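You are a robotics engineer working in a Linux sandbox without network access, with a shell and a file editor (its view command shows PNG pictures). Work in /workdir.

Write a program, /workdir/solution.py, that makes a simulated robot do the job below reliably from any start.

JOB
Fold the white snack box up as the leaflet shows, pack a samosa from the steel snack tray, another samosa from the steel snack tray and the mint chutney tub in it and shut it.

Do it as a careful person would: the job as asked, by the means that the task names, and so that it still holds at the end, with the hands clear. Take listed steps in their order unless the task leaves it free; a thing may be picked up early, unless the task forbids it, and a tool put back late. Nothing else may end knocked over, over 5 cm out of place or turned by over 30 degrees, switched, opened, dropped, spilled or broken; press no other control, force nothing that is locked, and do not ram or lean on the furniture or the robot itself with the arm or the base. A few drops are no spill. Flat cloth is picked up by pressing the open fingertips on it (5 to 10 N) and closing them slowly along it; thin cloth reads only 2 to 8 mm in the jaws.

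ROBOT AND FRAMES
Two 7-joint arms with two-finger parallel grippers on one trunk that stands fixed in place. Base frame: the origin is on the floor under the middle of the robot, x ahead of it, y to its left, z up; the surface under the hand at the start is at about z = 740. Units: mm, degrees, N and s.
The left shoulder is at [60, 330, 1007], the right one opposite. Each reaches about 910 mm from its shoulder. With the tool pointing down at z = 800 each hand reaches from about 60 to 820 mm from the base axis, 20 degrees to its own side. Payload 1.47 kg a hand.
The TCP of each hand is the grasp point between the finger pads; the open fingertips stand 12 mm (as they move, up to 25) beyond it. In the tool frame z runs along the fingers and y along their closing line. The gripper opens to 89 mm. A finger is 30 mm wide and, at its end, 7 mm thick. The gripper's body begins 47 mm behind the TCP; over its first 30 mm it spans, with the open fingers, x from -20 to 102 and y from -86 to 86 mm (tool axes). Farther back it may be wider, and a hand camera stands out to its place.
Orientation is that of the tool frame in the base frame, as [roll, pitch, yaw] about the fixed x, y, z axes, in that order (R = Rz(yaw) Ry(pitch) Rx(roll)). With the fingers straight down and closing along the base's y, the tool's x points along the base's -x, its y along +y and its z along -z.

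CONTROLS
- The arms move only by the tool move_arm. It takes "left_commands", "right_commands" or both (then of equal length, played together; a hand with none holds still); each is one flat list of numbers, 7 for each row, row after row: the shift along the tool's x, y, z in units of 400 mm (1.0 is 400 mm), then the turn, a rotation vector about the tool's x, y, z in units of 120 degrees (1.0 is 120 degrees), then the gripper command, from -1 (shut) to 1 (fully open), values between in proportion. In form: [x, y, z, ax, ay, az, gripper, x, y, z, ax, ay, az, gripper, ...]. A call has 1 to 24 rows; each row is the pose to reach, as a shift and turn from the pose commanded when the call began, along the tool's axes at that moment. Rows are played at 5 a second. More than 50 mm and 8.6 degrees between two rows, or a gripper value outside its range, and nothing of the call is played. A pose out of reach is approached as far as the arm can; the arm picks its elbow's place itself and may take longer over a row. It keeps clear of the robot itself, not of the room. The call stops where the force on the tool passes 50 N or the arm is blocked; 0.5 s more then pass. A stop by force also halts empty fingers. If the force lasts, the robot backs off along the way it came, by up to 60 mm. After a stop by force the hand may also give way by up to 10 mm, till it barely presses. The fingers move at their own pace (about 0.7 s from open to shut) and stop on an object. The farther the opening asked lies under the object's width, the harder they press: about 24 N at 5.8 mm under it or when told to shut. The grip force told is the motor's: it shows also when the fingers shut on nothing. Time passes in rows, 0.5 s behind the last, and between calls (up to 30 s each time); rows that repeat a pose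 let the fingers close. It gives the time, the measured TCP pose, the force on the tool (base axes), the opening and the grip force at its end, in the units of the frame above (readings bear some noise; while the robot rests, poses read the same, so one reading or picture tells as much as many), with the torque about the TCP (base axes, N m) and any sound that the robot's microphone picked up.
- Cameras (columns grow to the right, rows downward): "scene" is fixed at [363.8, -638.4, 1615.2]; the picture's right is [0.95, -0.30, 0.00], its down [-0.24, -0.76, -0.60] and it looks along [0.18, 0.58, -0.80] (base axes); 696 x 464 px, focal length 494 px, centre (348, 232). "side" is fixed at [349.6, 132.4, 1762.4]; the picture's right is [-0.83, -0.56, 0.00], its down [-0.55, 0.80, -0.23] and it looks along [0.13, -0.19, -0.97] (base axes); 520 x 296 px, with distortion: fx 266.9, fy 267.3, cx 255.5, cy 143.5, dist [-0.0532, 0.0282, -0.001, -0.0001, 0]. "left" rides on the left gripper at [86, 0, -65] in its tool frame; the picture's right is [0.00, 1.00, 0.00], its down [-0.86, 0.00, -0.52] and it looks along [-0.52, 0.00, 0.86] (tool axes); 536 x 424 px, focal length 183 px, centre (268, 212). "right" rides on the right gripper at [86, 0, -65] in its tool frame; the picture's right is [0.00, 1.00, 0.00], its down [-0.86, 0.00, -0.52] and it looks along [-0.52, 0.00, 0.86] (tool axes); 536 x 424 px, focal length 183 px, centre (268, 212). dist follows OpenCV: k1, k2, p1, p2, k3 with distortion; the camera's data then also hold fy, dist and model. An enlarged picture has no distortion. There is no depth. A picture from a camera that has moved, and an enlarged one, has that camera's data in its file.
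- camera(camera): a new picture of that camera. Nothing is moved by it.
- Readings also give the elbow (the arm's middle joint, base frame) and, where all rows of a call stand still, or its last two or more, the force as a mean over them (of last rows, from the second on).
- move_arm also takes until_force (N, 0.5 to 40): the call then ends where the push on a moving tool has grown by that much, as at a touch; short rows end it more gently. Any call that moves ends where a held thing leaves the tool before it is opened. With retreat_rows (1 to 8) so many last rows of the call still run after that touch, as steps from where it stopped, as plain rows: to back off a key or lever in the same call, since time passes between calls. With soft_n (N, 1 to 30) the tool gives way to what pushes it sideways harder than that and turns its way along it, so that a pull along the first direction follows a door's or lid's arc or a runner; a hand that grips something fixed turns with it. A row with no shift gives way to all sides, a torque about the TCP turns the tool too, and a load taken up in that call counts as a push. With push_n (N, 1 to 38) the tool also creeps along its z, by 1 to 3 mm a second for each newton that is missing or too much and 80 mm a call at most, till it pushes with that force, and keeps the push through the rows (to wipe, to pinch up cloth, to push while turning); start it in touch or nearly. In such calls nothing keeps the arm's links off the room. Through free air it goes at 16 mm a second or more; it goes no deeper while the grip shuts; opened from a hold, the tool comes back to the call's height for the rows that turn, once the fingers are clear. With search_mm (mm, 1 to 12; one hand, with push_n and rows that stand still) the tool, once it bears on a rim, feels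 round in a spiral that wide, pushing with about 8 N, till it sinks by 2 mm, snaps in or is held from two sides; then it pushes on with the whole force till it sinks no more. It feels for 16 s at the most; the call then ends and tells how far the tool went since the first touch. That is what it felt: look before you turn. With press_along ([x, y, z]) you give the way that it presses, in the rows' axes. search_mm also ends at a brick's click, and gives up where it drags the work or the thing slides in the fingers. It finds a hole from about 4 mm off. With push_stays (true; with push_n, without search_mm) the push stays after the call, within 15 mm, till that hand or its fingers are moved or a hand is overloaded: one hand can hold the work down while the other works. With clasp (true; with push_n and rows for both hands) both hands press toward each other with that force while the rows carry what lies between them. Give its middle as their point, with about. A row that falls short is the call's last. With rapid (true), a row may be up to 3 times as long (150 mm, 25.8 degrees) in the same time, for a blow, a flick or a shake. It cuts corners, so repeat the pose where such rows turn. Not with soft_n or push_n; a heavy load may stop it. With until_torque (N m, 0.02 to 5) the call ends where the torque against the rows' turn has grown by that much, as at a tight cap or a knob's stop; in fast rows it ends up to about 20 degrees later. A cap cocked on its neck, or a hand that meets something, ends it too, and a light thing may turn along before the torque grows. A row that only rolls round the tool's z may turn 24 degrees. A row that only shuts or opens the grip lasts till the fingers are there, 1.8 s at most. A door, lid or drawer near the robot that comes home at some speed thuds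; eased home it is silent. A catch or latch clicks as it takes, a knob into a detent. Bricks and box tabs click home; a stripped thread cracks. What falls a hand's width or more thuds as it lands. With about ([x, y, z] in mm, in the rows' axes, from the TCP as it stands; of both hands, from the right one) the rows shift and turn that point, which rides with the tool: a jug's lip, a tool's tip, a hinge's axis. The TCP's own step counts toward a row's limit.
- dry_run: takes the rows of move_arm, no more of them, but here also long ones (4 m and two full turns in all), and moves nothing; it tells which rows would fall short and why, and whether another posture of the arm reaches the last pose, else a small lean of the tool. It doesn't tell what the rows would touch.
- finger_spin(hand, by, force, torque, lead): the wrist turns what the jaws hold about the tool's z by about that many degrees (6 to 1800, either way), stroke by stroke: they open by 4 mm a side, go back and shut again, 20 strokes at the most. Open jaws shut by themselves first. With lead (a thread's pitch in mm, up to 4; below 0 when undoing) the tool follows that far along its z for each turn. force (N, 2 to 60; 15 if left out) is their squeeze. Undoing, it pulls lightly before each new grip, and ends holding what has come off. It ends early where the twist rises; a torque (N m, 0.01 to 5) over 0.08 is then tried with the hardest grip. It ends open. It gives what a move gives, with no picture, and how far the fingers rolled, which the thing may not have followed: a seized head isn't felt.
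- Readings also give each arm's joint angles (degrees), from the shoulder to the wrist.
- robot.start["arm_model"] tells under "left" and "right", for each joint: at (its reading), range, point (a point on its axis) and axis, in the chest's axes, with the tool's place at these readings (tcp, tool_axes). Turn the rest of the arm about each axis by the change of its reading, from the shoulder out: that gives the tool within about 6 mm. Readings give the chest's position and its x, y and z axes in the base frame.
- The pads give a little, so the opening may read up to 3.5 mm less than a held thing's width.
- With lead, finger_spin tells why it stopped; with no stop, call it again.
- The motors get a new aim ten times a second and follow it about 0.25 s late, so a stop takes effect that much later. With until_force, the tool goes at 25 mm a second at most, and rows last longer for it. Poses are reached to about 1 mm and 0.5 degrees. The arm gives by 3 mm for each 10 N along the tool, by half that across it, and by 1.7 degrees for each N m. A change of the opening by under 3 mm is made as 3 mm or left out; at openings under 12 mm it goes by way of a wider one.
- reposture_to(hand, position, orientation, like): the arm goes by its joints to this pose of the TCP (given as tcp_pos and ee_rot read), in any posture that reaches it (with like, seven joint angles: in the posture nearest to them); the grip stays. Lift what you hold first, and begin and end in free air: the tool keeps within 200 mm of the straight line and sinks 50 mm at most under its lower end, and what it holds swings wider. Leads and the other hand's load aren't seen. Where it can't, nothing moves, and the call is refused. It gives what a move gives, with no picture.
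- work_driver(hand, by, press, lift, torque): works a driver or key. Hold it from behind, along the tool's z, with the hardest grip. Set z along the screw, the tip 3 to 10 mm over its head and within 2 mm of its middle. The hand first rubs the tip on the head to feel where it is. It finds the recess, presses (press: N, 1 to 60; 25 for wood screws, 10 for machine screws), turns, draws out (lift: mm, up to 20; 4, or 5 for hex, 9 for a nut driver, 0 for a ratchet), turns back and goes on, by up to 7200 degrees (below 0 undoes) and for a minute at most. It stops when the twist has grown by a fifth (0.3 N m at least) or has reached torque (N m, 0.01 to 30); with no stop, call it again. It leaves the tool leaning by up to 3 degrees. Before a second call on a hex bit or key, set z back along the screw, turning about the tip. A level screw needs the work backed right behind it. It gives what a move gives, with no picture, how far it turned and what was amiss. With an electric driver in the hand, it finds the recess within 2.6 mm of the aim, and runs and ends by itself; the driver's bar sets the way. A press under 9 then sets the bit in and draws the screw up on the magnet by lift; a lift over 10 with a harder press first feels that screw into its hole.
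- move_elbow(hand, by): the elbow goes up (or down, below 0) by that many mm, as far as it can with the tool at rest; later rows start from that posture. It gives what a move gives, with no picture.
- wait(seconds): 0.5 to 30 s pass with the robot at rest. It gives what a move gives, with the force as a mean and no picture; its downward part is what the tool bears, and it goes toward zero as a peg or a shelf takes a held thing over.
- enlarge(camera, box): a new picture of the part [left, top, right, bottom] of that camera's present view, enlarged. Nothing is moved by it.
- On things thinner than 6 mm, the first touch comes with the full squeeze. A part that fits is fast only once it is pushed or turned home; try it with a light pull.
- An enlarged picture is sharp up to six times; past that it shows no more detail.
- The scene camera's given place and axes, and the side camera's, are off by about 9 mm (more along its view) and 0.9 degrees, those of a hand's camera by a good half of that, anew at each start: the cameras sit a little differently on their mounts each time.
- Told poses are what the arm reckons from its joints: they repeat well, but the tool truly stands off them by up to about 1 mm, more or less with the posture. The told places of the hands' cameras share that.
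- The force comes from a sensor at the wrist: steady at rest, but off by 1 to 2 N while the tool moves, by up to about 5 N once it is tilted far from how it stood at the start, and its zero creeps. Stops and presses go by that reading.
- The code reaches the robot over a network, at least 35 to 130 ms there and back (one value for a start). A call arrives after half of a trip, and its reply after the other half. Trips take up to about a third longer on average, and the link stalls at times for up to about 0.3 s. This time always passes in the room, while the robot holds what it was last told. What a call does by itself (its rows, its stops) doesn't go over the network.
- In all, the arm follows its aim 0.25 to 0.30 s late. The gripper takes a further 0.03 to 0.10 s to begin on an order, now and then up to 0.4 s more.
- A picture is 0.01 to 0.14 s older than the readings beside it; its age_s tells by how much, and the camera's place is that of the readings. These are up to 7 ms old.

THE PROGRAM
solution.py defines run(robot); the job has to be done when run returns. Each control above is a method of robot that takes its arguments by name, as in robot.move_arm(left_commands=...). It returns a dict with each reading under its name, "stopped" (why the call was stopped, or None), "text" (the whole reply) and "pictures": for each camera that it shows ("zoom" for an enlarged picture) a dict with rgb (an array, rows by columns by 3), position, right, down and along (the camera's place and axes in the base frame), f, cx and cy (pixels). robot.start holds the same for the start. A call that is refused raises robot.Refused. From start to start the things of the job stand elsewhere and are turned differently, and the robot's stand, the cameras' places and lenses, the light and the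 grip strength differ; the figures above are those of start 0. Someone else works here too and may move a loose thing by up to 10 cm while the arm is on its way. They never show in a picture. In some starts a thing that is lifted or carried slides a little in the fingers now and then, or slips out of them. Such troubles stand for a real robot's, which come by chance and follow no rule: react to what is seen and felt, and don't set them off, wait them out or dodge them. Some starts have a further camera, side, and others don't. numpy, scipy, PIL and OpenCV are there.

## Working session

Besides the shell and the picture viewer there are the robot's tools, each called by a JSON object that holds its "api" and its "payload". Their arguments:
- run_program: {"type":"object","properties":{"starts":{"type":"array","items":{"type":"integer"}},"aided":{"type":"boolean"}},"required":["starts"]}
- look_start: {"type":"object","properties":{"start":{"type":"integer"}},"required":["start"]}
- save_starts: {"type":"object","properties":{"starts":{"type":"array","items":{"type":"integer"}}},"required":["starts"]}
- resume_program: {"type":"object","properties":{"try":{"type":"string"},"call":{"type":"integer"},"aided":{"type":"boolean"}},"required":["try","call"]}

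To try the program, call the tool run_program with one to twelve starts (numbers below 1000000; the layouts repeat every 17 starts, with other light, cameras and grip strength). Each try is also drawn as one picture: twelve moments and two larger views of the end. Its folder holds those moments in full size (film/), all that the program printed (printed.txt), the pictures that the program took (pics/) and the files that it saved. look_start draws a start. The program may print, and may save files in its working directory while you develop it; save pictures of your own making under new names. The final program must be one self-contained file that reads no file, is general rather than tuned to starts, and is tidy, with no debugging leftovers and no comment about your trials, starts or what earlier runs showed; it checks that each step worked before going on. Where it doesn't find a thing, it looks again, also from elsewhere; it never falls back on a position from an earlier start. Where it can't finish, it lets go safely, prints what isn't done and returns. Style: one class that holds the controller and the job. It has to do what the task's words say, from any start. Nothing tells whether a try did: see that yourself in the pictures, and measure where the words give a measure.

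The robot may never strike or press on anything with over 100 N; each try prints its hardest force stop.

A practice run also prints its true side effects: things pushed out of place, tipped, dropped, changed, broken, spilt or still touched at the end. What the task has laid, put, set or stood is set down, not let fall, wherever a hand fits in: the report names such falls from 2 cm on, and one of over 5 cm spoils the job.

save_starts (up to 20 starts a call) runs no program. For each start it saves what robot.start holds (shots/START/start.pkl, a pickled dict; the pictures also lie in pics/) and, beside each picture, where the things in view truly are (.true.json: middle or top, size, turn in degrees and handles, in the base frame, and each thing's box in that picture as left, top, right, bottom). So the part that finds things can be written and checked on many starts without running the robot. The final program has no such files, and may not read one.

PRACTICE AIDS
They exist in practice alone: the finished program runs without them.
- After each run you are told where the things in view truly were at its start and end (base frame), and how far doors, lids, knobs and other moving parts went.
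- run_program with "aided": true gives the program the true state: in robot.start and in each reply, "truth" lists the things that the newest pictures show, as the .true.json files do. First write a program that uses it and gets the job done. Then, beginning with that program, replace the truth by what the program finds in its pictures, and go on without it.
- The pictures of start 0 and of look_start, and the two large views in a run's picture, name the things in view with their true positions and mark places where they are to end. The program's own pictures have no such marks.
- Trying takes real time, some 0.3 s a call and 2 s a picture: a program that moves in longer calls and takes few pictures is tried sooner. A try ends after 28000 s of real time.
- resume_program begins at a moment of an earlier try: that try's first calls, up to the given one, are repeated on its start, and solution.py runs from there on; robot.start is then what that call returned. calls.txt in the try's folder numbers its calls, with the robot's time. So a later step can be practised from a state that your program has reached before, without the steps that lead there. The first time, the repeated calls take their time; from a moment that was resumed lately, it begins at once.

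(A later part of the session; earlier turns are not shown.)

```bash
cd /workdir; ls; ls src dev; wc -l src/*.py; cat src/p1.py src/p2.py
```

```text
dev
pics
runs
shots
solution.py
src
start0
t_geo.py
t_list.py
tile.py
v
dev:
arm.json
e1.py
e10.py
e11.py
e12.py
e13.py
e14.py
e15.py
e16.py
e17.py
e18.py
e19.py
e2.py
e20.py
e21.py
e22.py
e23.py
e24.py
e25.py
e3.py
e4.py
e5.py
e6.py
e7.py
e8.py
e9.py
ed.py
g1.py
g2.py
h.py
lib0.py
lib1.py
mk.sh
mk2.sh
mk3.py
off.py
ortho.py
outl.py
rep.py
s1.py
s2.py
s3.py
s4.py
t1.py
t2.py
t3.py
t4.py
topv.py
x1.py

src:
end.py
p1.py
p2.py
p3.py
p4.py
p5.py
p6.py
p7.py
    4 src/end.py
  224 src/p1.py
  176 src/p2.py
  166 src/p3.py
  177 src/p4.py
  117 src/p5.py
  247 src/p6.py
  175 src/p7.py
 1286 total
"""Fold a snack box from its flat blank, pack two samosas and a chutney tub in it, and shut it.

Lengths are in mm, angles in degrees and forces in N. The box frame has its origin on the counter
under the middle of the floor, x toward the robot, y toward the lid and z up. Headings in that
frame count from x toward y.
"""
from types import SimpleNamespace

import cv2
import numpy as np
from scipy import ndimage
from scipy.optimize import least_squares
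from scipy.spatial.transform import Rotation

HANDS = ('left', 'right')
COUNTER = 740.0
UP = np.array([0.0, 0.0, 1.0])


def vec(*values):
    return np.array(values, float)


def unit(v):
    return v / np.linalg.norm(v, axis=-1, keepdims=True)


def cos(angle):
    return np.cos(np.radians(angle))


def sin(angle):
    return np.sin(np.radians(angle))


def wrap(angle):
    return (angle + 180) % 360 - 180


def way(angle):
    """The level unit vector with this heading."""
    return vec(cos(angle), sin(angle), 0)


def heading(v):
    return np.degrees(np.arctan2(v[1], v[0]))


def turn(axis, angle):
    return Rotation.from_rotvec(unit(np.asarray(axis, float)) * np.radians(angle)).as_matrix()


def tip_length(opening):
    """How far the fingertips stand beyond the TCP; they swing forward as they close."""
    return np.sqrt(55 ** 2 - (opening / 2 - 9) ** 2) - 30


def blank_panels():
    """The flat blank: name -> (parent, point on the crease, heading away from it, outline)."""
    def whole(*half):
        return list(half) + [(-x, y) for x, y in reversed(half)]

    panels = {
        'floor': (None, (0, 0), 0, whole((96, -79.6), (96, 79.6))),
        'front wall': ('floor', (0, -79.6), -90, whole((96, -79.6), (96, -135.8))),
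        'wall top': ('front wall', (0, -135.8), -90, whole((94, -135.8), (94, -140.5))),
        'inner wall': ('wall top', (0, -140.5), -90, whole(
            (94, -140.5), (91, -193.8), (69, -193.8), (67, -196), (37, -196), (35, -193.8))),
        'back wall': ('floor', (0, 79.6), 90, whole((96, 79.6), (96, 135.6))),
        'lid': ('back wall', (0, 135.6), 90, whole((92.5, 135.6), (92.5, 287))),
        'flap': ('lid', (0, 287), 90, whole((89, 287), (76.8, 336.8))),
    }
    ear = [(98, 77.2), (150.7, 77.2), (150.7, 116.3), (140.5, 136.3), (98, 136.3)]
    wing = [(92.5, 140), (100, 142), (112, 148.5), (123, 161), (135, 179), (141.8, 196), (141.8, 264.2), (92.5, 283.7)]
    for name, sx in (('near', 1), ('far', -1)):
        side = [(96, -77.2), (152, -77.2), (152, 77.2), (96, 77.2)]
        panels[f'{name} side'] = ('floor', (96 * sx, 0), 90 - 90 * sx, [(x * sx, y) for x, y in side])
        panels[f'{name} wing'] = ('lid', (92.5 * sx, 0), 90 - 90 * sx, [(x * sx, y) for x, y in wing])
        for end, sy in (('back', 1), ('front', -1)):
            panels[f'{name} {end} ear'] = (f'{name} side', (0, 77.2 * sy), 90 * sy, [(x * sx, y * sy) for x, y in ear])
    return panels


PANELS = blank_panels()
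NAMES = list(PANELS)

# What the pictures are fitted to: the box's x, y and yaw, each crease's angle, each camera's mounting error.
POSE = slice(0, 3)
CREASE = {name: 3 + i for i, name in enumerate(NAMES)}
MOUNT = {hand: slice(3 + len(NAMES) + 6 * i, 9 + len(NAMES) + 6 * i) for i, hand in enumerate(HANDS)}
STATE_SIZE = 15 + len(NAMES)


def panel_chart():
    """A map of the flat blank, two cells a mm, that holds each panel's number (-1 off the card)."""
    chart = np.full((1200, 1200), -1, np.int16)
    for i, name in enumerate(NAMES):
        cells = (np.array(PANELS[name][3]) + (300, 230)) * 2
        cv2.fillPoly(chart, [np.round(cells * 8).astype(np.int32)], i, shift=3)
    return chart


CHART = panel_chart()


def panel_at(points):
    cells = np.clip(np.round((points[..., :2] + (300, 230)) * 2), 0, 1199).astype(int)
    return CHART[cells[..., 1], cells[..., 0]]


def edge_samples():
    """Points along every panel's outline, with the outward normal and whether the card is cut there."""
    rows = []
    for i, name in enumerate(NAMES):
        outline = np.array(PANELS[name][3], float)
        sense = np.sign(cv2.contourArea(outline.astype(np.float32), oriented=True))
        for a, b in zip(outline, np.roll(outline, -1, axis=0)):
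            count = int(np.linalg.norm(b - a) / 6)
            dx, dy = unit(b - a) * sense
            rows += [(i, *(a + (b - a) * (k + 0.5) / count), 1, dy, -dx, 0) for k in range(count)]
    rows = np.array(rows)
    point, normal = rows[:, 1:4], rows[:, 4:7]
    return SimpleNamespace(panel=rows[:, 0].astype(int), point=point, normal=normal, cut=panel_at(point + 0.9 * normal) < 0)


EDGES = edge_samples()


def folded(state):
    """Each panel's rotation and shift from the flat blank to the box frame."""
    rotations, shifts = [np.eye(3)], [np.zeros(3)]
    for name in NAMES[1:]:
        parent, point, away, _ = PANELS[name]
        i, pivot = NAMES.index(parent), vec(*point, 1)
        fold = turn(way(away - 90), state[CREASE[name]])
        rotations.append(rotations[i] @ fold)
        shifts.append(shifts[i] + rotations[i] @ (pivot - fold @ pivot))
    return np.array(rotations), np.array(shifts)


def pixels(image, uv):
    """The image's values at these (column, row) places, interpolated."""
    flat = uv.reshape(-1, 2).astype(np.float32)
    padded = np.resize(flat, (len(flat) // 512 + 1, 512, 2))
    values = cv2.remap(image, padded, None, cv2.INTER_LINEAR, borderMode=cv2.BORDER_REPLICATE)
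    return values.reshape(-1, *image.shape[2:])[:len(flat)].reshape(uv.shape[:-1] + image.shape[2:])


def signed_distance(mask):
    return ndimage.distance_transform_edt(mask) - ndimage.distance_transform_edt(~mask)


MAP_CELL = 4
MAP = np.dstack(np.meshgrid(np.arange(100, 1000, MAP_CELL), np.arange(-800, 700, MAP_CELL), COUNTER, indexing='ij'))


def stage_needs():
    """What each stage of the job asks of the place where the box lies, in the box frame.

    hold: which hand pins the card, at what y, with what force and lean.
    front, lid, packing: where that hand's wrist goes, as (x, y, the camera's heading).
    clear: circles (x, y, radius) that the fingers need free. firm: the same, where they bear on the counter.
    raises: the panels that no longer lie on the counter after it.
    """
    on_floor, on_lid = (0, -55, -90), (0, 73, -90)
    ears = [(x, y) for x in (-125, 125) for y in (60, 160)]
    stages = {
        'sides': dict(
            hold=('front', -70, 24, 0), front=[on_floor], lid=[(167, 5, 180), (110, 5, 180), (-135, 35, 180)],
            clear=[(-174, 10, 24), (174, 10, 24)], firm=[(157, 5, 10)], raises=('side', ' ear')),
        'back ears': dict(
            hold=('front', -70, 24, 0), front=[on_floor], lid=[(x, y, 90) for x, y in ears],
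            clear=[(-125, 150, 28), (125, 150, 28)]),
        'front ears': dict(
            hold=('lid', 70, 24, 0), front=[(x, -y, -90) for x, y in ears], lid=[(0, 55, 90)],
            clear=[(-125, -150, 28), (125, -150, 28)]),
        'front wall': dict(
            hold=('lid', 70, 24, 0), front=[(0, -210, -90), (0, -50, -90), (0, -30, 180), (170, -77, 180)], lid=[(0, 55, 90)],
            clear=[(0, -218, 26)], firm=[(0, -199, 12)], raises=('front wall', 'wall top', 'inner wall')),
        'flap': dict(
            hold=('front', 152, 30, 20), front=[on_lid], lid=[(0, 352, 90), (0, 255, 90)],
            clear=[(0, 360, 26)], firm=[(0, 342, 12)], raises=('flap',)),
        'far wing': dict(
            hold=('front', 152, 30, 20), front=[on_lid], lid=[(-130, 250, 180)], clear=[(-164, 250, 24)], raises=('far wing',)),
        'near wing': dict(
            hold=('front', 152, 30, 20), front=[on_lid], lid=[(157, 250, 180), (100, 250, 180)],
            clear=[(164, 250, 24)], firm=[(147, 250, 10)], raises=('near wing',)),
        'back wall': dict(
            hold=('front', -60, 15, 0), front=[on_floor], lid=[(-92, 380, 90), (0, 440, 90), (-92, 30, 90)],
            clear=[(-92, 345, 35), (0, 330, 30), (0, 425, 35)]),
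        'packing': dict(packing=[(-46, 14, 180), (46, 14, 180)]),
        'lid': dict(front=[(0, -170, -90), (0, -100, -90)], lid=[(0, 440, 90), (0, 10, 90)], clear=[(0, 330, 30), (0, 425, 35)]),
    }
    needs, lying = {}, list(NAMES)
    for stage, given in stages.items():
        corners = np.concatenate([PANELS[name][3] for name in lying])
        along = EDGES.point[EDGES.cut & np.isin(EDGES.panel, [NAMES.index(name) for name in lying])][::5, :2]
        card = np.unique(np.round(np.concatenate([corners, along]) / 6) * 6, axis=0)
        needs[stage] = SimpleNamespace(
            hold=given.get('hold'), card=np.column_stack([card, np.full(len(card), 4)]),
            **{key: np.array(given.get(key, []), float).reshape(-1, 3) for key in ('front', 'lid', 'packing', 'clear', 'firm')})
        lying = [name for name in lying if not name.endswith(given.get('raises', ()))]
    return needs


NEEDS = stage_needs()

# Panels that are pried off the counter and bent past their angle, since card springs back: the place on the crease,
# how far along it the blade moves on, the panel's length, how far it is first bent, and the angles it may rest at.
FOLDS = {
    'near side': ((96, 5), 45, 56, 161, (87.5, 91.5)),
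    'far side': ((-96, 5), 45, 56, 162, (87.5, 91.5)),
    'flap': ((0, 287), 0, 49.8, 146, (80, 89)),
    'far wing': ((-92.5, 250), 0, 49.3, 164, (92, 99)),
    'near wing': ((92.5, 250), 0, 49.3, 164, (92, 99)),
}
SPRING_BACK = 0.55
SLOTS = (('samosa', (46, 14)), ('samosa', (-46, 14)), ('chutney tub', (0, -24)))


class Trouble(Exception):
    """A step could not be done."""


class Packer:
    """The controller of both arms and the job."""

    def __init__(self, robot):
        self.robot = robot
        self.reading = robot.start
        chest = np.array(robot.start['chest position'], float)
        self.shoulder = {hand: chest + robot.start['arm_model'][hand]['point'][0] for hand in HANDS}
        self.aim = {hand: (*self.measured(hand), 89) for hand in HANDS}
        self.rest_force = {hand: np.zeros(3) for hand in HANDS}
        self.clicks = 0
        self.state = np.zeros(STATE_SIZE)
        self.handedness = 1
        self.hands = {}
        self.tint = {}
        self.to_edge = self.to_things = self.supply = None
        self.holding = self.carrying = None

    # ------------------------------------------------------------------ readings and moves

    def note(self, reply):
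        if 'left_tcp_pos' in reply:
            self.reading = reply
        self.clicks += sum(line.count('click') for line in reply['text'].splitlines() if line.startswith('heard'))
        return reply

    def measured(self, hand):
        return (np.array(self.reading[f'{hand}_tcp_pos'], float),
                Rotation.from_euler('xyz', self.reading[f'{hand}_ee_rot'], degrees=True).as_matrix())

    def sync(self, hand):
        self.aim[hand] = (*self.measured(hand), self.aim[hand][2])

    def tare(self, hand):
        self.rest_force[hand] = np.array(self.reading[f'{hand}_force'], float)

    def felt(self, hand):
        """The force on the tool since it was last tared, in base axes."""
        return self.reading[f'{hand}_force'] - self.rest_force[hand]

    def wait(self, seconds):
        self.note(self.robot.wait(seconds=seconds))

    def rows(self, paths, step):
        """Cut paths of (position, rotation, opening) into rows; a None keeps what was there before."""
        rows, last = {hand: [] for hand in paths}, {hand: self.aim[hand] for hand in paths}
        for i in range(max(map(len, paths.values()))):
            legs = {}
            for hand, path in paths.items():
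                goal = [old if new is None else new for old, new in zip(last[hand], path[min(i, len(path) - 1)])]
                legs[hand] = (last[hand], goal, Rotation.from_matrix(last[hand][1].T @ goal[1]).as_rotvec(degrees=True))
                last[hand] = goal
            need = max(max(np.linalg.norm(b[0] - a[0]) / step, np.linalg.norm(spin) / 8.4) for a, b, spin in legs.values())
            count = max(1, int(np.ceil(need - 1e-6)))
            for hand, (a, b, spin) in legs.items():
                for f in np.arange(1, count + 1) / count:
                    rotation = a[1] @ Rotation.from_rotvec(spin * f, degrees=True).as_matrix()
                    rows[hand].append((a[0] + (b[0] - a[0]) * f, rotation, a[2] + (b[2] - a[2]) * f))
        return rows

    def encode(self, hand, rows):
        origin, axes, _ = self.aim[hand]
        numbers = []
        for position, rotation, opening in rows:
            spin = Rotation.from_matrix(axes.T @ rotation).as_rotvec(degrees=True)
            numbers += [*((position - origin) @ axes / 400), *(spin / 120), np.clip(opening / 44.5 - 1, -1, 1)]
        return [float(n) for n in numbers]

    def play(self, paths, step=45, **options):
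        """Move the hands along their paths, by at most step mm a row. Gives why they stopped early, or None."""
        rows = self.rows(paths, step)
        total = len(next(iter(rows.values())))
        for part in np.array_split(np.arange(total), int(np.ceil(total / 24))):
            commands = {f'{hand}_commands': self.encode(hand, [rows[hand][i] for i in part]) for hand in rows}
            reply = self.note(self.robot.move_arm(**commands, **options))
            stopped = reply['stopped']
            for hand in rows:
                self.aim[hand] = rows[hand][part[-1]]
                miss = np.linalg.norm(self.measured(hand)[0] - self.aim[hand][0])
                short = 'short' in reply['text'] and miss > 6 and not stopped
                if stopped or short or 'push_n' in options:
                    self.sync(hand)
                if short and 'push_n' not in options:
                    raise Trouble(f'the {hand} arm fell short of its pose')
            if stopped and 'left the tool' not in stopped and 'until_force' not in options:
                raise Trouble(stopped)
            if stopped:
                return stopped
        return None

    def move(self, hand, path, step=45, **options):
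        return self.play({hand: path}, step, **options)

    def press(self, hand, force, direction=-UP, rows=6, opening=None, **options):
        """Bear on something with this force."""
        along = [float(v) for v in direction @ self.aim[hand][1]]
        return self.move(hand, [(None, None, opening)] * rows, push_n=force, press_along=along, **options)

    def rise(self, hand, height, opening=None):
        """Go straight up. A press leaves the robot's own aim deeper than the tool, so take it afresh in free air."""
        for _ in range(3):
            x, y, z = self.aim[hand][0]
            self.move(hand, [(vec(x, y, max(z, COUNTER + height)), None, opening)])
            miss = np.linalg.norm(self.measured(hand)[0] - self.aim[hand][0])
            self.sync(hand)
            if miss < 3:
                return

    def twist(self, hand, position, rotation):
        """How far the wrist is turned from having its camera away from the shoulder, and the tool's tilt."""
        tilt = Rotation.align_vectors([rotation[:, 2]], [-UP])[0]
        return wrap(heading(tilt.inv().apply(rotation[:, 0])) - heading(position - self.shoulder[hand])), tilt.as_rotvec()

    def route(self, hand, goal, height):
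        """A path up, across and gently down, on which the wrist turns the way that keeps it off its stop."""
        start = self.aim[hand]
        a, b = (vec(*pose[0][:2], max(pose[0][2], COUNTER + height)) for pose in (start, goal))
        (twist_a, tilt_a), (twist_b, tilt_b) = self.twist(hand, *start[:2]), self.twist(hand, *goal[:2])
        path = [(a, None, None)]
        for f in (1 / 3, 2 / 3, 1):
            position = a + (b - a) * f
            level = self.tool_axes(heading(position - self.shoulder[hand]) + twist_a + (twist_b - twist_a) * f)
            tilt = Rotation.from_rotvec(tilt_a + (tilt_b - tilt_a) * f).as_matrix()
            path.append((position, tilt @ level, start[2] + (goal[2] - start[2]) * f))
        return path + [(goal[0] + UP * gap, goal[1], goal[2]) for gap in (30, 15, 6, 0) if gap == 0 or goal[0][2] + gap < b[2]]

    def travel(self, hand, goal, height=125):
        return self.move(hand, self.route(hand, goal, height))

    def reposture(self, hand, position, rotation):
        """Go to a pose in free air by the joints, ending with the elbow up over the line to the tool."""
        sign = -1 if hand == 'left' else 1
        out = position - self.shoulder[hand]
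        shoulder, elbow = (np.interp(np.hypot(*out[:2]), (300, 660), ends) for ends in ((-10, 50), (165, 75)))
        like = [sign * heading(out), shoulder, 0, elbow, 0, 180 - shoulder - elbow, -sign * self.twist(hand, position, rotation)[0]]
        self.note(self.robot.reposture_to(
            hand=hand, position=[float(v) for v in position], like=[float(v) for v in like],
            orientation=[float(v) for v in Rotation.from_matrix(rotation).as_euler('xyz', degrees=True)]))
        self.sync(hand)

    @staticmethod
    def tool_axes(camera_heading, nod=0):
        """Fingers down, the camera toward this heading (base frame); a nod leans the hand toward its camera."""
        x, z = way(camera_heading) * cos(nod) - UP * sin(nod), -UP * cos(nod) - way(camera_heading) * sin(nod)
        return np.column_stack([x, np.cross(z, x), z])

    # ------------------------------------------------------------------ poses about the box

    def place(self, x, y, z):
        origin, axes = self.frame()
        return origin + axes @ vec(x, y, z)

    def in_box(self, points):
        origin, axes = self.frame()
        return (points - origin) @ axes

    def direction(self, angle):
        return self.frame()[1] @ way(angle)

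    def between(self, at, camera, opening, nod=0):
        """The pose with the point midway between the fingertips at this place of the box frame."""
        axes = self.tool_axes(heading(self.direction(camera)), nod)
        return self.place(*at) - axes[:, 2] * tip_length(opening), axes, opening

    def pad(self, at, toward, camera, opening, lean=0):
        """The pose with the tip of one pad, the one toward this heading, at this place; a lean dips that pad."""
        side = self.direction(toward)
        axes = turn(np.cross(UP, side), lean) @ self.tool_axes(heading(self.direction(camera)))
        side = side * cos(lean) - UP * sin(lean)
        return self.place(*at) - side * opening / 2 - axes[:, 2] * tip_length(opening), axes, opening

    def blade(self, at, push, camera, lean=0, opening=16):
        """The pose with the leading corners of the fingertips' narrow sides at this place; it leans the way it pushes."""
        sign = np.sign(cos(camera - push))
        position, axes, _ = self.between(at, camera, opening, lean * sign)
        return position - axes[:, 0] * 15 * sign, axes, opening
```

```bash
cd /workdir; cat src/p3.py src/p4.py
```

```text
    # ------------------------------------------------------------------ seeing the box

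    def prepare(self, hand, picture):
        """A hand camera's picture with the maps that the searches use."""
        rgb = picture['rgb'].astype(np.float32)
        log = np.log(cv2.GaussianBlur(rgb, (0, 0), 0.6) + 12)
        grey = rgb.mean(axis=2)
        black = (grey < 0.3 * np.percentile(grey, 80)).astype(np.uint8)
        hidden = cv2.dilate(cv2.morphologyEx(black, cv2.MORPH_OPEN, np.ones((6, 6))), np.ones((7, 7)))
        view = SimpleNamespace(
            hand=hand, rgb=rgb, log=log, warmth=log[..., 0] - log[..., 2], f=picture['f'],
            centre=vec(picture['cx'], picture['cy']) - 0.5, position=np.array(picture['position'], float),
            axes=np.array([picture['right'], picture['down'], picture['along']], float).T)
        palm = self.measured(hand)[0] + self.measured(hand)[1] @ vec(40, 0, -58)
        hidden[max(int(self.project(view, palm)[1]), 0):] = 1
        hidden[:3], hidden[-3:], hidden[:, :3], hidden[:, -3:] = 1, 1, 1, 1
        rays = unit(np.dstack([*((np.indices(grey.shape)[::-1].T - view.centre) / view.f).T, np.ones(grey.shape)])) @ view.axes.T
        other, axes = self.measured(HANDS[hand == 'left'])
        balls = [(other - back * axes[:, 2], 56) for back in range(85, 250, 40)] + [(self.measured(hand)[0], 38)] * (self.carrying == hand)
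        for centre, radius in balls:
            hidden[rays @ (centre - view.position) > np.sqrt(np.sum((centre - view.position) ** 2) - radius ** 2)] = 1
        view.clear = (1 - hidden).astype(np.float32)
        return view

    def photograph(self, hand):
        reply = self.note(self.robot.camera(camera=hand))
        return self.prepare(hand, reply['pictures'][hand])

    def eye(self, view, state=None):
        """The camera's place and axes, corrected for its mounting error."""
        error = (self.state if state is None else state)[MOUNT[view.hand]]
        return view.position + view.axes @ error[:3], view.axes @ Rotation.from_rotvec(error[3:], degrees=True).as_matrix()

    def project(self, view, points, state=None):
        position, axes = self.eye(view, state)
        p = (points - position) @ axes
        return np.where(p[..., 2:] > 20, p[..., :2] / np.maximum(p[..., 2:], 20) * view.f + view.centre, -50)

    def frame(self, state=None):
        """The box frame's origin and axes. It is left-handed where the lid lies to the left."""
        x, y, yaw = (self.state if state is None else state)[POSE]
        return vec(x, y, COUNTER), np.column_stack([way(yaw) * self.handedness, way(yaw + 90), UP])

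    def placed(self, state):
        """Each panel's rotation and shift from the flat blank to the base frame."""
        origin, axes = self.frame(state)
        rotations, shifts = folded(state)
        return axes @ rotations, origin + shifts @ axes.T

    def edges_in(self, view, state):
        """The edge samples that this view should show: as a dark cut face, or as an outline."""
        rotations, shifts = self.placed(state)
        own = rotations[EDGES.panel]
        points = np.einsum('nij,nj->ni', own, EDGES.point) + shifts[EDGES.panel]
        normals, faces = np.einsum('nij,nj->ni', own, EDGES.normal), own[:, :, 2]
        eye = self.eye(view, state)[0]
        ranges = np.linalg.norm(points - eye, axis=1)
        rays = (points - eye) / ranges[:, None]
        across = unit(np.cross(np.cross(normals, faces), rays))
        across *= np.sign(np.sum(across * normals, axis=1))[:, None]
        width = -2 * np.sum(normals * rays, axis=1) * view.f / ranges
        dark = EDGES.cut & (width > 1.1)
        offset = np.where(EDGES.cut[:, None], faces * (~dark * -np.sign(np.sum(faces * rays, axis=1)))[:, None], across)
        points = points + offset

        def first_card(targets):
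            lines = np.einsum('pji,nj->pni', rotations, unit(targets - eye))
            starts = np.einsum('pji,pj->pi', rotations, eye - shifts)[:, None]
            reach = (1 - starts[..., 2]) / (lines[..., 2] + 1e-9)
            hit = (panel_at(starts + reach[..., None] * lines) == np.arange(len(NAMES))[:, None]) & (reach > 0)
            return np.where(hit, reach, np.inf).min(axis=0)

        aside = across * (1.5 + 2 * ranges / view.f)[:, None]
        beyond, within = np.minimum(first_card(points + aside), first_card(points + 0.2 * across)), first_card(points - aside)
        beyond[dark] = first_card(points + aside)[dark]
        uv = self.project(view, points, state)
        shown = np.where(dark, np.minimum(beyond, first_card(points)) > ranges - 0.8, np.isinf(beyond) & (abs(within - ranges) < 15))
        shown &= pixels(view.clear, uv) > 0.99
        normal = unit(self.project(view, points + across, state)[shown] - uv[shown])
        return SimpleNamespace(
            panel=EDGES.panel[shown], flat=(EDGES.point + np.einsum('nji,nj->ni', own, offset))[shown], point=points[shown], across=across[shown],
            uv=uv[shown], normal=normal, dark=dark[shown], width=width[shown], scale=np.maximum(view.f / ranges[shown], 1),
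            outline=(np.isinf(beyond) & np.isfinite(within))[shown])

    @staticmethod
    def response(view, edges, offsets):
        """How much the picture looks like each edge, at these offsets (pixels) along its normal."""
        along = edges.normal[:, None, ::-1] * (1, -1)

        def profile(shift):
            uv = edges.uv[:, None] + edges.normal[:, None] * (offsets * edges.scale[:, None] + shift[:, None])[..., None]
            return np.mean([pixels(view.log, uv + along * k) for k in (-1.5, 0, 1.5)], axis=0)

        span = np.where(edges.dark, edges.width / 2 + 1.2, 0.9)
        before, middle, after = profile(-span), profile(0 * span), profile(span)
        valley = np.minimum(before, after)[..., 2] - middle[..., 2] + 0.2 * (before + after - 2 * middle)[..., 2]
        step = after - before
        step = np.hypot(step.mean(axis=2), step[..., 0] - step[..., 2])
        return np.where(edges.dark[:, None], valley / 0.2, step / 0.08)

    def search(self, view, span, spin, step):
        """Put the box where its outline best parts white card from the warmer counter; gives that share."""
        edges = self.edges_in(view, self.state)
        keep = np.flatnonzero(edges.outline)
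        if len(keep) < 12:
            return 0
        keep = keep[::len(keep) // 150 + 1]
        origin = self.frame()[0]
        probes = np.array([edges.point[keep] + edges.across[keep] * step * k for k in (0.8, -0.8)]) - origin
        warmth = cv2.GaussianBlur(view.warmth, (0, 0), 0.5 + step / 6)
        grid = np.arange(-span, span + 1e-6, step)
        shifts = np.array([(x, y, 0) for x in grid for y in grid])
        best = (-1, None)
        for angle in np.arange(-spin, spin + 1e-6, step * 0.4):
            uv = self.project(view, origin + (probes @ turn(UP, angle).T)[:, None] + shifts[None, :, None])
            outside, inside = pixels(warmth, uv)
            scores = np.mean(np.tanh((outside - inside) / 0.06) * pixels(view.clear, uv).min(axis=0), axis=1)
            best = max(best, (scores.max(), (*shifts[scores.argmax(), :2], angle)))
        self.state[POSE] += best[1]
        return best[0]

    def search_crease(self, view, name, angles):
        """Set a crease to the angle at which its panels' edges show best; gives their number that show."""
        moving = [i for i, other in enumerate(NAMES) if other == name or PANELS[other][0] == name]
        state, scores = self.state.copy(), []
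        for angle in angles:
            state[CREASE[name]] = angle
            edges = self.edges_in(view, state)
            strength = np.tanh(self.response(view, edges, vec(-1, 0, 1)).max(axis=1).clip(0) ** 2)
            scores.append(np.sum((strength - 0.3)[np.isin(edges.panel, moving)]))
        self.state[CREASE[name]] = angles[int(np.argmax(scores))]
        return max(scores)

    def fit(self, views, slack, radii=(5, 2.5, 1.5)):
        """Fit the state to the edges in the views; slack says how far each entry is thought to be off.

        Gives the share of the expected edge samples that were found, and how unsure each entry remains.
        """
        free, prior = np.flatnonzero(slack), self.state.copy()
        for radius in radii:
            offsets, matches, expected = np.arange(-radius, radius + 0.1, 0.25), [], 0
            for view in views:
                edges = self.edges_in(view, self.state)
                response = self.response(view, edges, offsets)
                peak = np.argmax(response * np.exp(-0.3 * (offsets / radius) ** 2), axis=1)
                found = (response[np.arange(len(peak)), peak] > 0.6) & (peak > 0) & (peak < len(offsets) - 1)
                seen, gauge = edges.uv + edges.normal * (offsets[peak] * edges.scale)[:, None], edges.normal / edges.scale[:, None]
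                matches.append((view, edges.panel[found], edges.flat[found], gauge[found], seen[found]))
                expected += len(peak)

            def misses(values):
                state = prior.copy()
                state[free] = values
                rotations, shifts = self.placed(state)
                out = []
                for view, panel, flat, gauge, seen in matches:
                    points = np.einsum('nij,nj->ni', rotations[panel], flat) + shifts[panel]
                    out.append(np.sum((self.project(view, points, state) - seen) * gauge, axis=1) / (0.3 * radius + 0.3))
                return np.concatenate(out + [(values - prior[free]) / slack[free]])

            result = least_squares(misses, self.state[free], loss='cauchy', x_scale=slack[free], max_nfev=12)
            self.state[free] = result.x
        doubt = np.zeros(STATE_SIZE)
        doubt[free] = np.sqrt(np.diag(np.linalg.inv(result.jac.T @ result.jac + np.diag(1e-2 / slack[free] ** 2))))
        return np.sum(abs(result.fun[:-len(free)]) < 1.3) / max(expected, 40), doubt

    def locate(self, view, creases=()):
        """Take the box's pose from a picture, and the angles of the creases that may have changed."""
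        slack = np.zeros(STATE_SIZE)
        slack[POSE] = 6, 6, 2
        slack[[i for i in CREASE.values() if abs(self.state[i]) > 3]] = 1.5
        slack[[CREASE[name] for name in creases]] = 5
        before = self.state.copy()
        for span, spin, step in ((12, 4.8, 4), (120, 48, 8)):
            self.state = before.copy()
            self.search(view, span, spin, step)
            if span > 12:
                self.search(view, 12, 4.8, 4)
            self.fit([view], slack)
            for name in creases:
                self.search_crease(view, name, np.arange(-48 if 'ear' in name else 0, 121, 3))
            if self.fit([view], slack)[0] > 0.55:
                return True
        self.state = before
        return False

    def angle(self, name):
        return self.state[CREASE[name]]

    def within_reach(self, hand, position):
        out = (position - self.shoulder[hand]) * (1, 1, 0)
        return position - out + unit(out) * np.clip(np.linalg.norm(out), 230, 690)

    def hover(self, hand, spot, camera=None, height=125):
        """Bring the open hand to this spot, its camera as near to that heading (box frame) as the wrist allows."""
        spot = self.within_reach(hand, spot)
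        out = heading(spot - self.shoulder[hand])
        twist = 0 if camera is None else np.clip(wrap(heading(self.direction(camera)) - out), -150, 150)
        self.move(hand, self.route(hand, (spot, self.tool_axes(out + twist), 89), height) + [(None, None, None)])

    def inspect(self, hand, y, *creases):
        """Look at the box from above this place on its middle line, and from higher up if that fails."""
        for x, z in ((0, 150), (40, 230)):
            self.hover(hand, self.place(x, y, z + 40 * (self.angle('back wall') > 10)), -90 if hand == self.hands['front'] else 90)
            if self.locate(self.photograph(hand), creases):
                break
        else:
            raise Trouble('the box was lost from sight')
        if self.holding and np.linalg.norm(self.in_box(self.measured(self.holding.hand)[0]) - self.holding.at) > 18:
            raise Trouble('the box has moved under the hand that holds it')

    # ------------------------------------------------------------------ seeing the counter and the snacks

    def overview(self, aside):
        """Pictures from high over the counter, each camera looking straight down."""
        for hand, y in zip(HANDS, (200, -250)):
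            self.rise(hand, 200, 89)
            self.move(hand, [(vec(400, self.aim[hand][0][1], 1070), None, None)])
            self.reposture(hand, vec(400, y + aside, 1060), self.tool_axes(0, -31))
        return [self.photograph(hand) for hand in HANDS]

    def spot_blank(self, view):
        """Search a whole picture for the flat blank."""
        self.state[POSE] = *(view.position[:2] + (-25, 50)), 180
        found = self.search(view, 220, 180, 11) > 0.42
        self.search(view, 12, 4.8, 4)
        return found

    def survey(self):
        """Find the blank, learn from it how the hand cameras sit, map the counter and find the snacks."""
        for aside in (0, 0, -120, 120):
            self.state[:] = 0
            views = self.overview(aside)
            if not any(self.spot_blank(view) for view in reversed(views)):
                continue
            self.handedness = 1 if cos(self.state[POSE][2]) < 0 else -1
            self.hands['front'], self.hands['lid'] = HANDS[::self.handedness]
            spots = {self.hands[role]: self.place(0, y, 190) for role, y in (('front', -120), ('lid', 180))}
            spots = {hand: self.within_reach(hand, spot) for hand, spot in spots.items()}
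            for twists in ((0, 0), (45, 90, 90), (0, -90, -90)):
                self.play({hand: [(spot, self.tool_axes(heading(spot - self.shoulder[hand]) + twist), 89) for twist in twists]
                           for hand, spot in spots.items()})
                views += [self.photograph(hand) for hand in HANDS]
            slack = np.zeros(STATE_SIZE)
            slack[POSE] = 20, 20, 5
            slack[MOUNT['left']] = slack[MOUNT['right']] = 5, 5, 8, 0.6, 0.6, 0.6
            if self.fit(views, slack, (12, 8, 5, 2.5, 1.5))[0] < 0.65:
                continue
            self.map_counter(views)
            snacks = max((self.snacks_in(view) for view in views), key=len)
            if snacks:
                self.supply = np.mean([snack.middle for snack in snacks], axis=0)
                self.hands['packing'] = min(HANDS, key=lambda hand: np.linalg.norm(self.supply - self.shoulder[hand]))
                return
        raise Trouble('the flat box and the snacks were not found')

    def from_above(self, view, points):
        """The picture's log colours at these points, and which of the points it shows from steeply above."""
        uv = self.project(view, points)
        steep = unit(self.eye(view)[0] - points)[..., 2] > 0.45
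        return pixels(view.log, uv), (pixels(view.clear, uv) > 0.99) & steep

    def hues(self, view, colour):
        """Warmth and greenness of log colours, with the white card as zero."""
        colour = colour - self.tint[view.hand][0]
        return colour @ (1, 0, -1), colour @ (-0.5, 1, -0.5)

    def like_counter(self, view, colour):
        (warmth, green), (usual_warmth, usual_green) = (self.hues(view, c) for c in (colour, self.tint[view.hand][1]))
        return (warmth > 0.55 * usual_warmth) & (warmth < 2.6 * usual_warmth) & (abs(green - usual_green) < 0.07)

    def map_counter(self, views):
        """Map how far each spot of the counter is from its edge, and from the things that stand on it."""
        card = panel_at(self.in_box(MAP)) >= 0
        inside = signed_distance(card) * MAP_CELL
        seen = [self.from_above(view, MAP) for view in views]
        for hand in HANDS:
            self.tint[hand] = [
                np.median(np.concatenate([colour[shown & zone] for view, (colour, shown) in zip(views, seen) if view.hand == hand]), axis=0)
                for zone in (inside > 12, (inside < -10) & (inside > -60))]
        votes = sum(shown & self.like_counter(view, colour) & (colour[..., 1] > self.tint[view.hand][1][1] - 0.9)
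                    for view, (colour, shown) in zip(views, seen))
        looks = sum(shown for _, shown in seen)
        bare = ndimage.binary_opening(votes > 0.4 * looks, iterations=2)
        labels = ndimage.label(bare | (inside > -9))[0]
        bare &= labels == np.median(labels[card])

        def hulls(*masks):
            filled = np.zeros(card.shape, np.uint8)
            for mask in masks:
                cv2.fillConvexPoly(filled, cv2.convexHull(np.argwhere(mask)[:, ::-1].astype(np.int32)), 1)
            return filled > 0

        self.to_edge = signed_distance(hulls(bare)) * MAP_CELL
        labels, count = ndimage.label(ndimage.binary_opening((self.to_edge > 10) & (looks > 0) & ~bare & (inside < -4.5), iterations=2))
        self.to_things = signed_distance(~hulls(*(labels == i + 1 for i in range(count)))) * MAP_CELL

    def snacks_in(self, view):
        """The samosas (golden triangles) and tubs (round green labels) in a picture, with their outlines on the counter."""
        eye = self.eye(view)[0]
        cell = (eye[2] - COUNTER) / 230
        steps = np.arange(-280, 281) * cell
        grid = np.dstack(np.meshgrid(eye[0] + steps, eye[1] + steps, COUNTER, indexing='ij'))

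        def hues_at(height):
            uv = self.project(view, grid + UP * height)
            framed = np.all((uv > 0) & (uv < view.log.shape[1::-1]), axis=2)
            return [hue * framed for hue in self.hues(view, pixels(view.log, uv))]

        def blobs(mask, neck):
            labels, count = ndimage.label(ndimage.distance_transform_edt(mask) * cell > neck)
            away, nearest = ndimage.distance_transform_edt(labels == 0, return_indices=True)
            labels = labels[tuple(nearest)] * (mask & (away * cell < 2 * neck))
            return [grid[labels == i + 1] for i in range(count)]

        def disc(width):
            return cv2.getStructuringElement(cv2.MORPH_ELLIPSE, (2 * int(width / cell / 2) + 1,) * 2)

        snacks, round_about = [], np.array([way(angle) for angle in range(0, 360, 6)])
        for points in blobs((hues_at(7)[0] > 0.6) & (hues_at(21)[0] > 0.6), 10):
            middle = points.mean(axis=0)
            reaches = ((points - middle) @ round_about.T).max(axis=0)
            apex = np.degrees(np.angle(reaches @ np.exp(3j * np.radians(range(0, 360, 6))))) / 3
            if 1200 < len(points) * cell ** 2 < 3200 and reaches.max() < 48:
                snacks.append(SimpleNamespace(kind='samosa', middle=middle, points=points, closings=apex + vec(0, 120, 240)))
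        green = (hues_at(27)[1] > 0.13).astype(np.uint8)
        for points in blobs(ndimage.binary_fill_holes(cv2.morphologyEx(green, cv2.MORPH_CLOSE, disc(5))), 11):
            centre, radius = cv2.minEnclosingCircle(points[:, :2].astype(np.float32))
            if 16 < radius < 23 and len(points) * cell ** 2 > 0.75 * np.pi * radius ** 2:
                middle = vec(*centre, COUNTER)
                snacks.append(SimpleNamespace(kind='chutney tub', middle=middle, points=middle + 25.5 * round_about,
                                              closings=np.arange(0, 360, 15)))
        snacks = [snack for snack in snacks if self.mapped(self.to_edge, snack.middle) > 0]
        colour, shown = self.from_above(view, grid + UP * 12)
        to_rim = abs(signed_distance(ndimage.binary_opening(self.like_counter(view, colour) & shown, iterations=3)) * cell + 5) - 5
        for snack in snacks:
            snack.to_rim = lambda points: pixels(to_rim.astype(np.float32), (points[:, 1::-1] - grid[0, 0, 1::-1]) / cell)
        return snacks

    @staticmethod
    def mapped(field, points):
        return pixels(field.astype(np.float32), (points[..., 1::-1] - MAP[0, 0, 1::-1]) / MAP_CELL)
```

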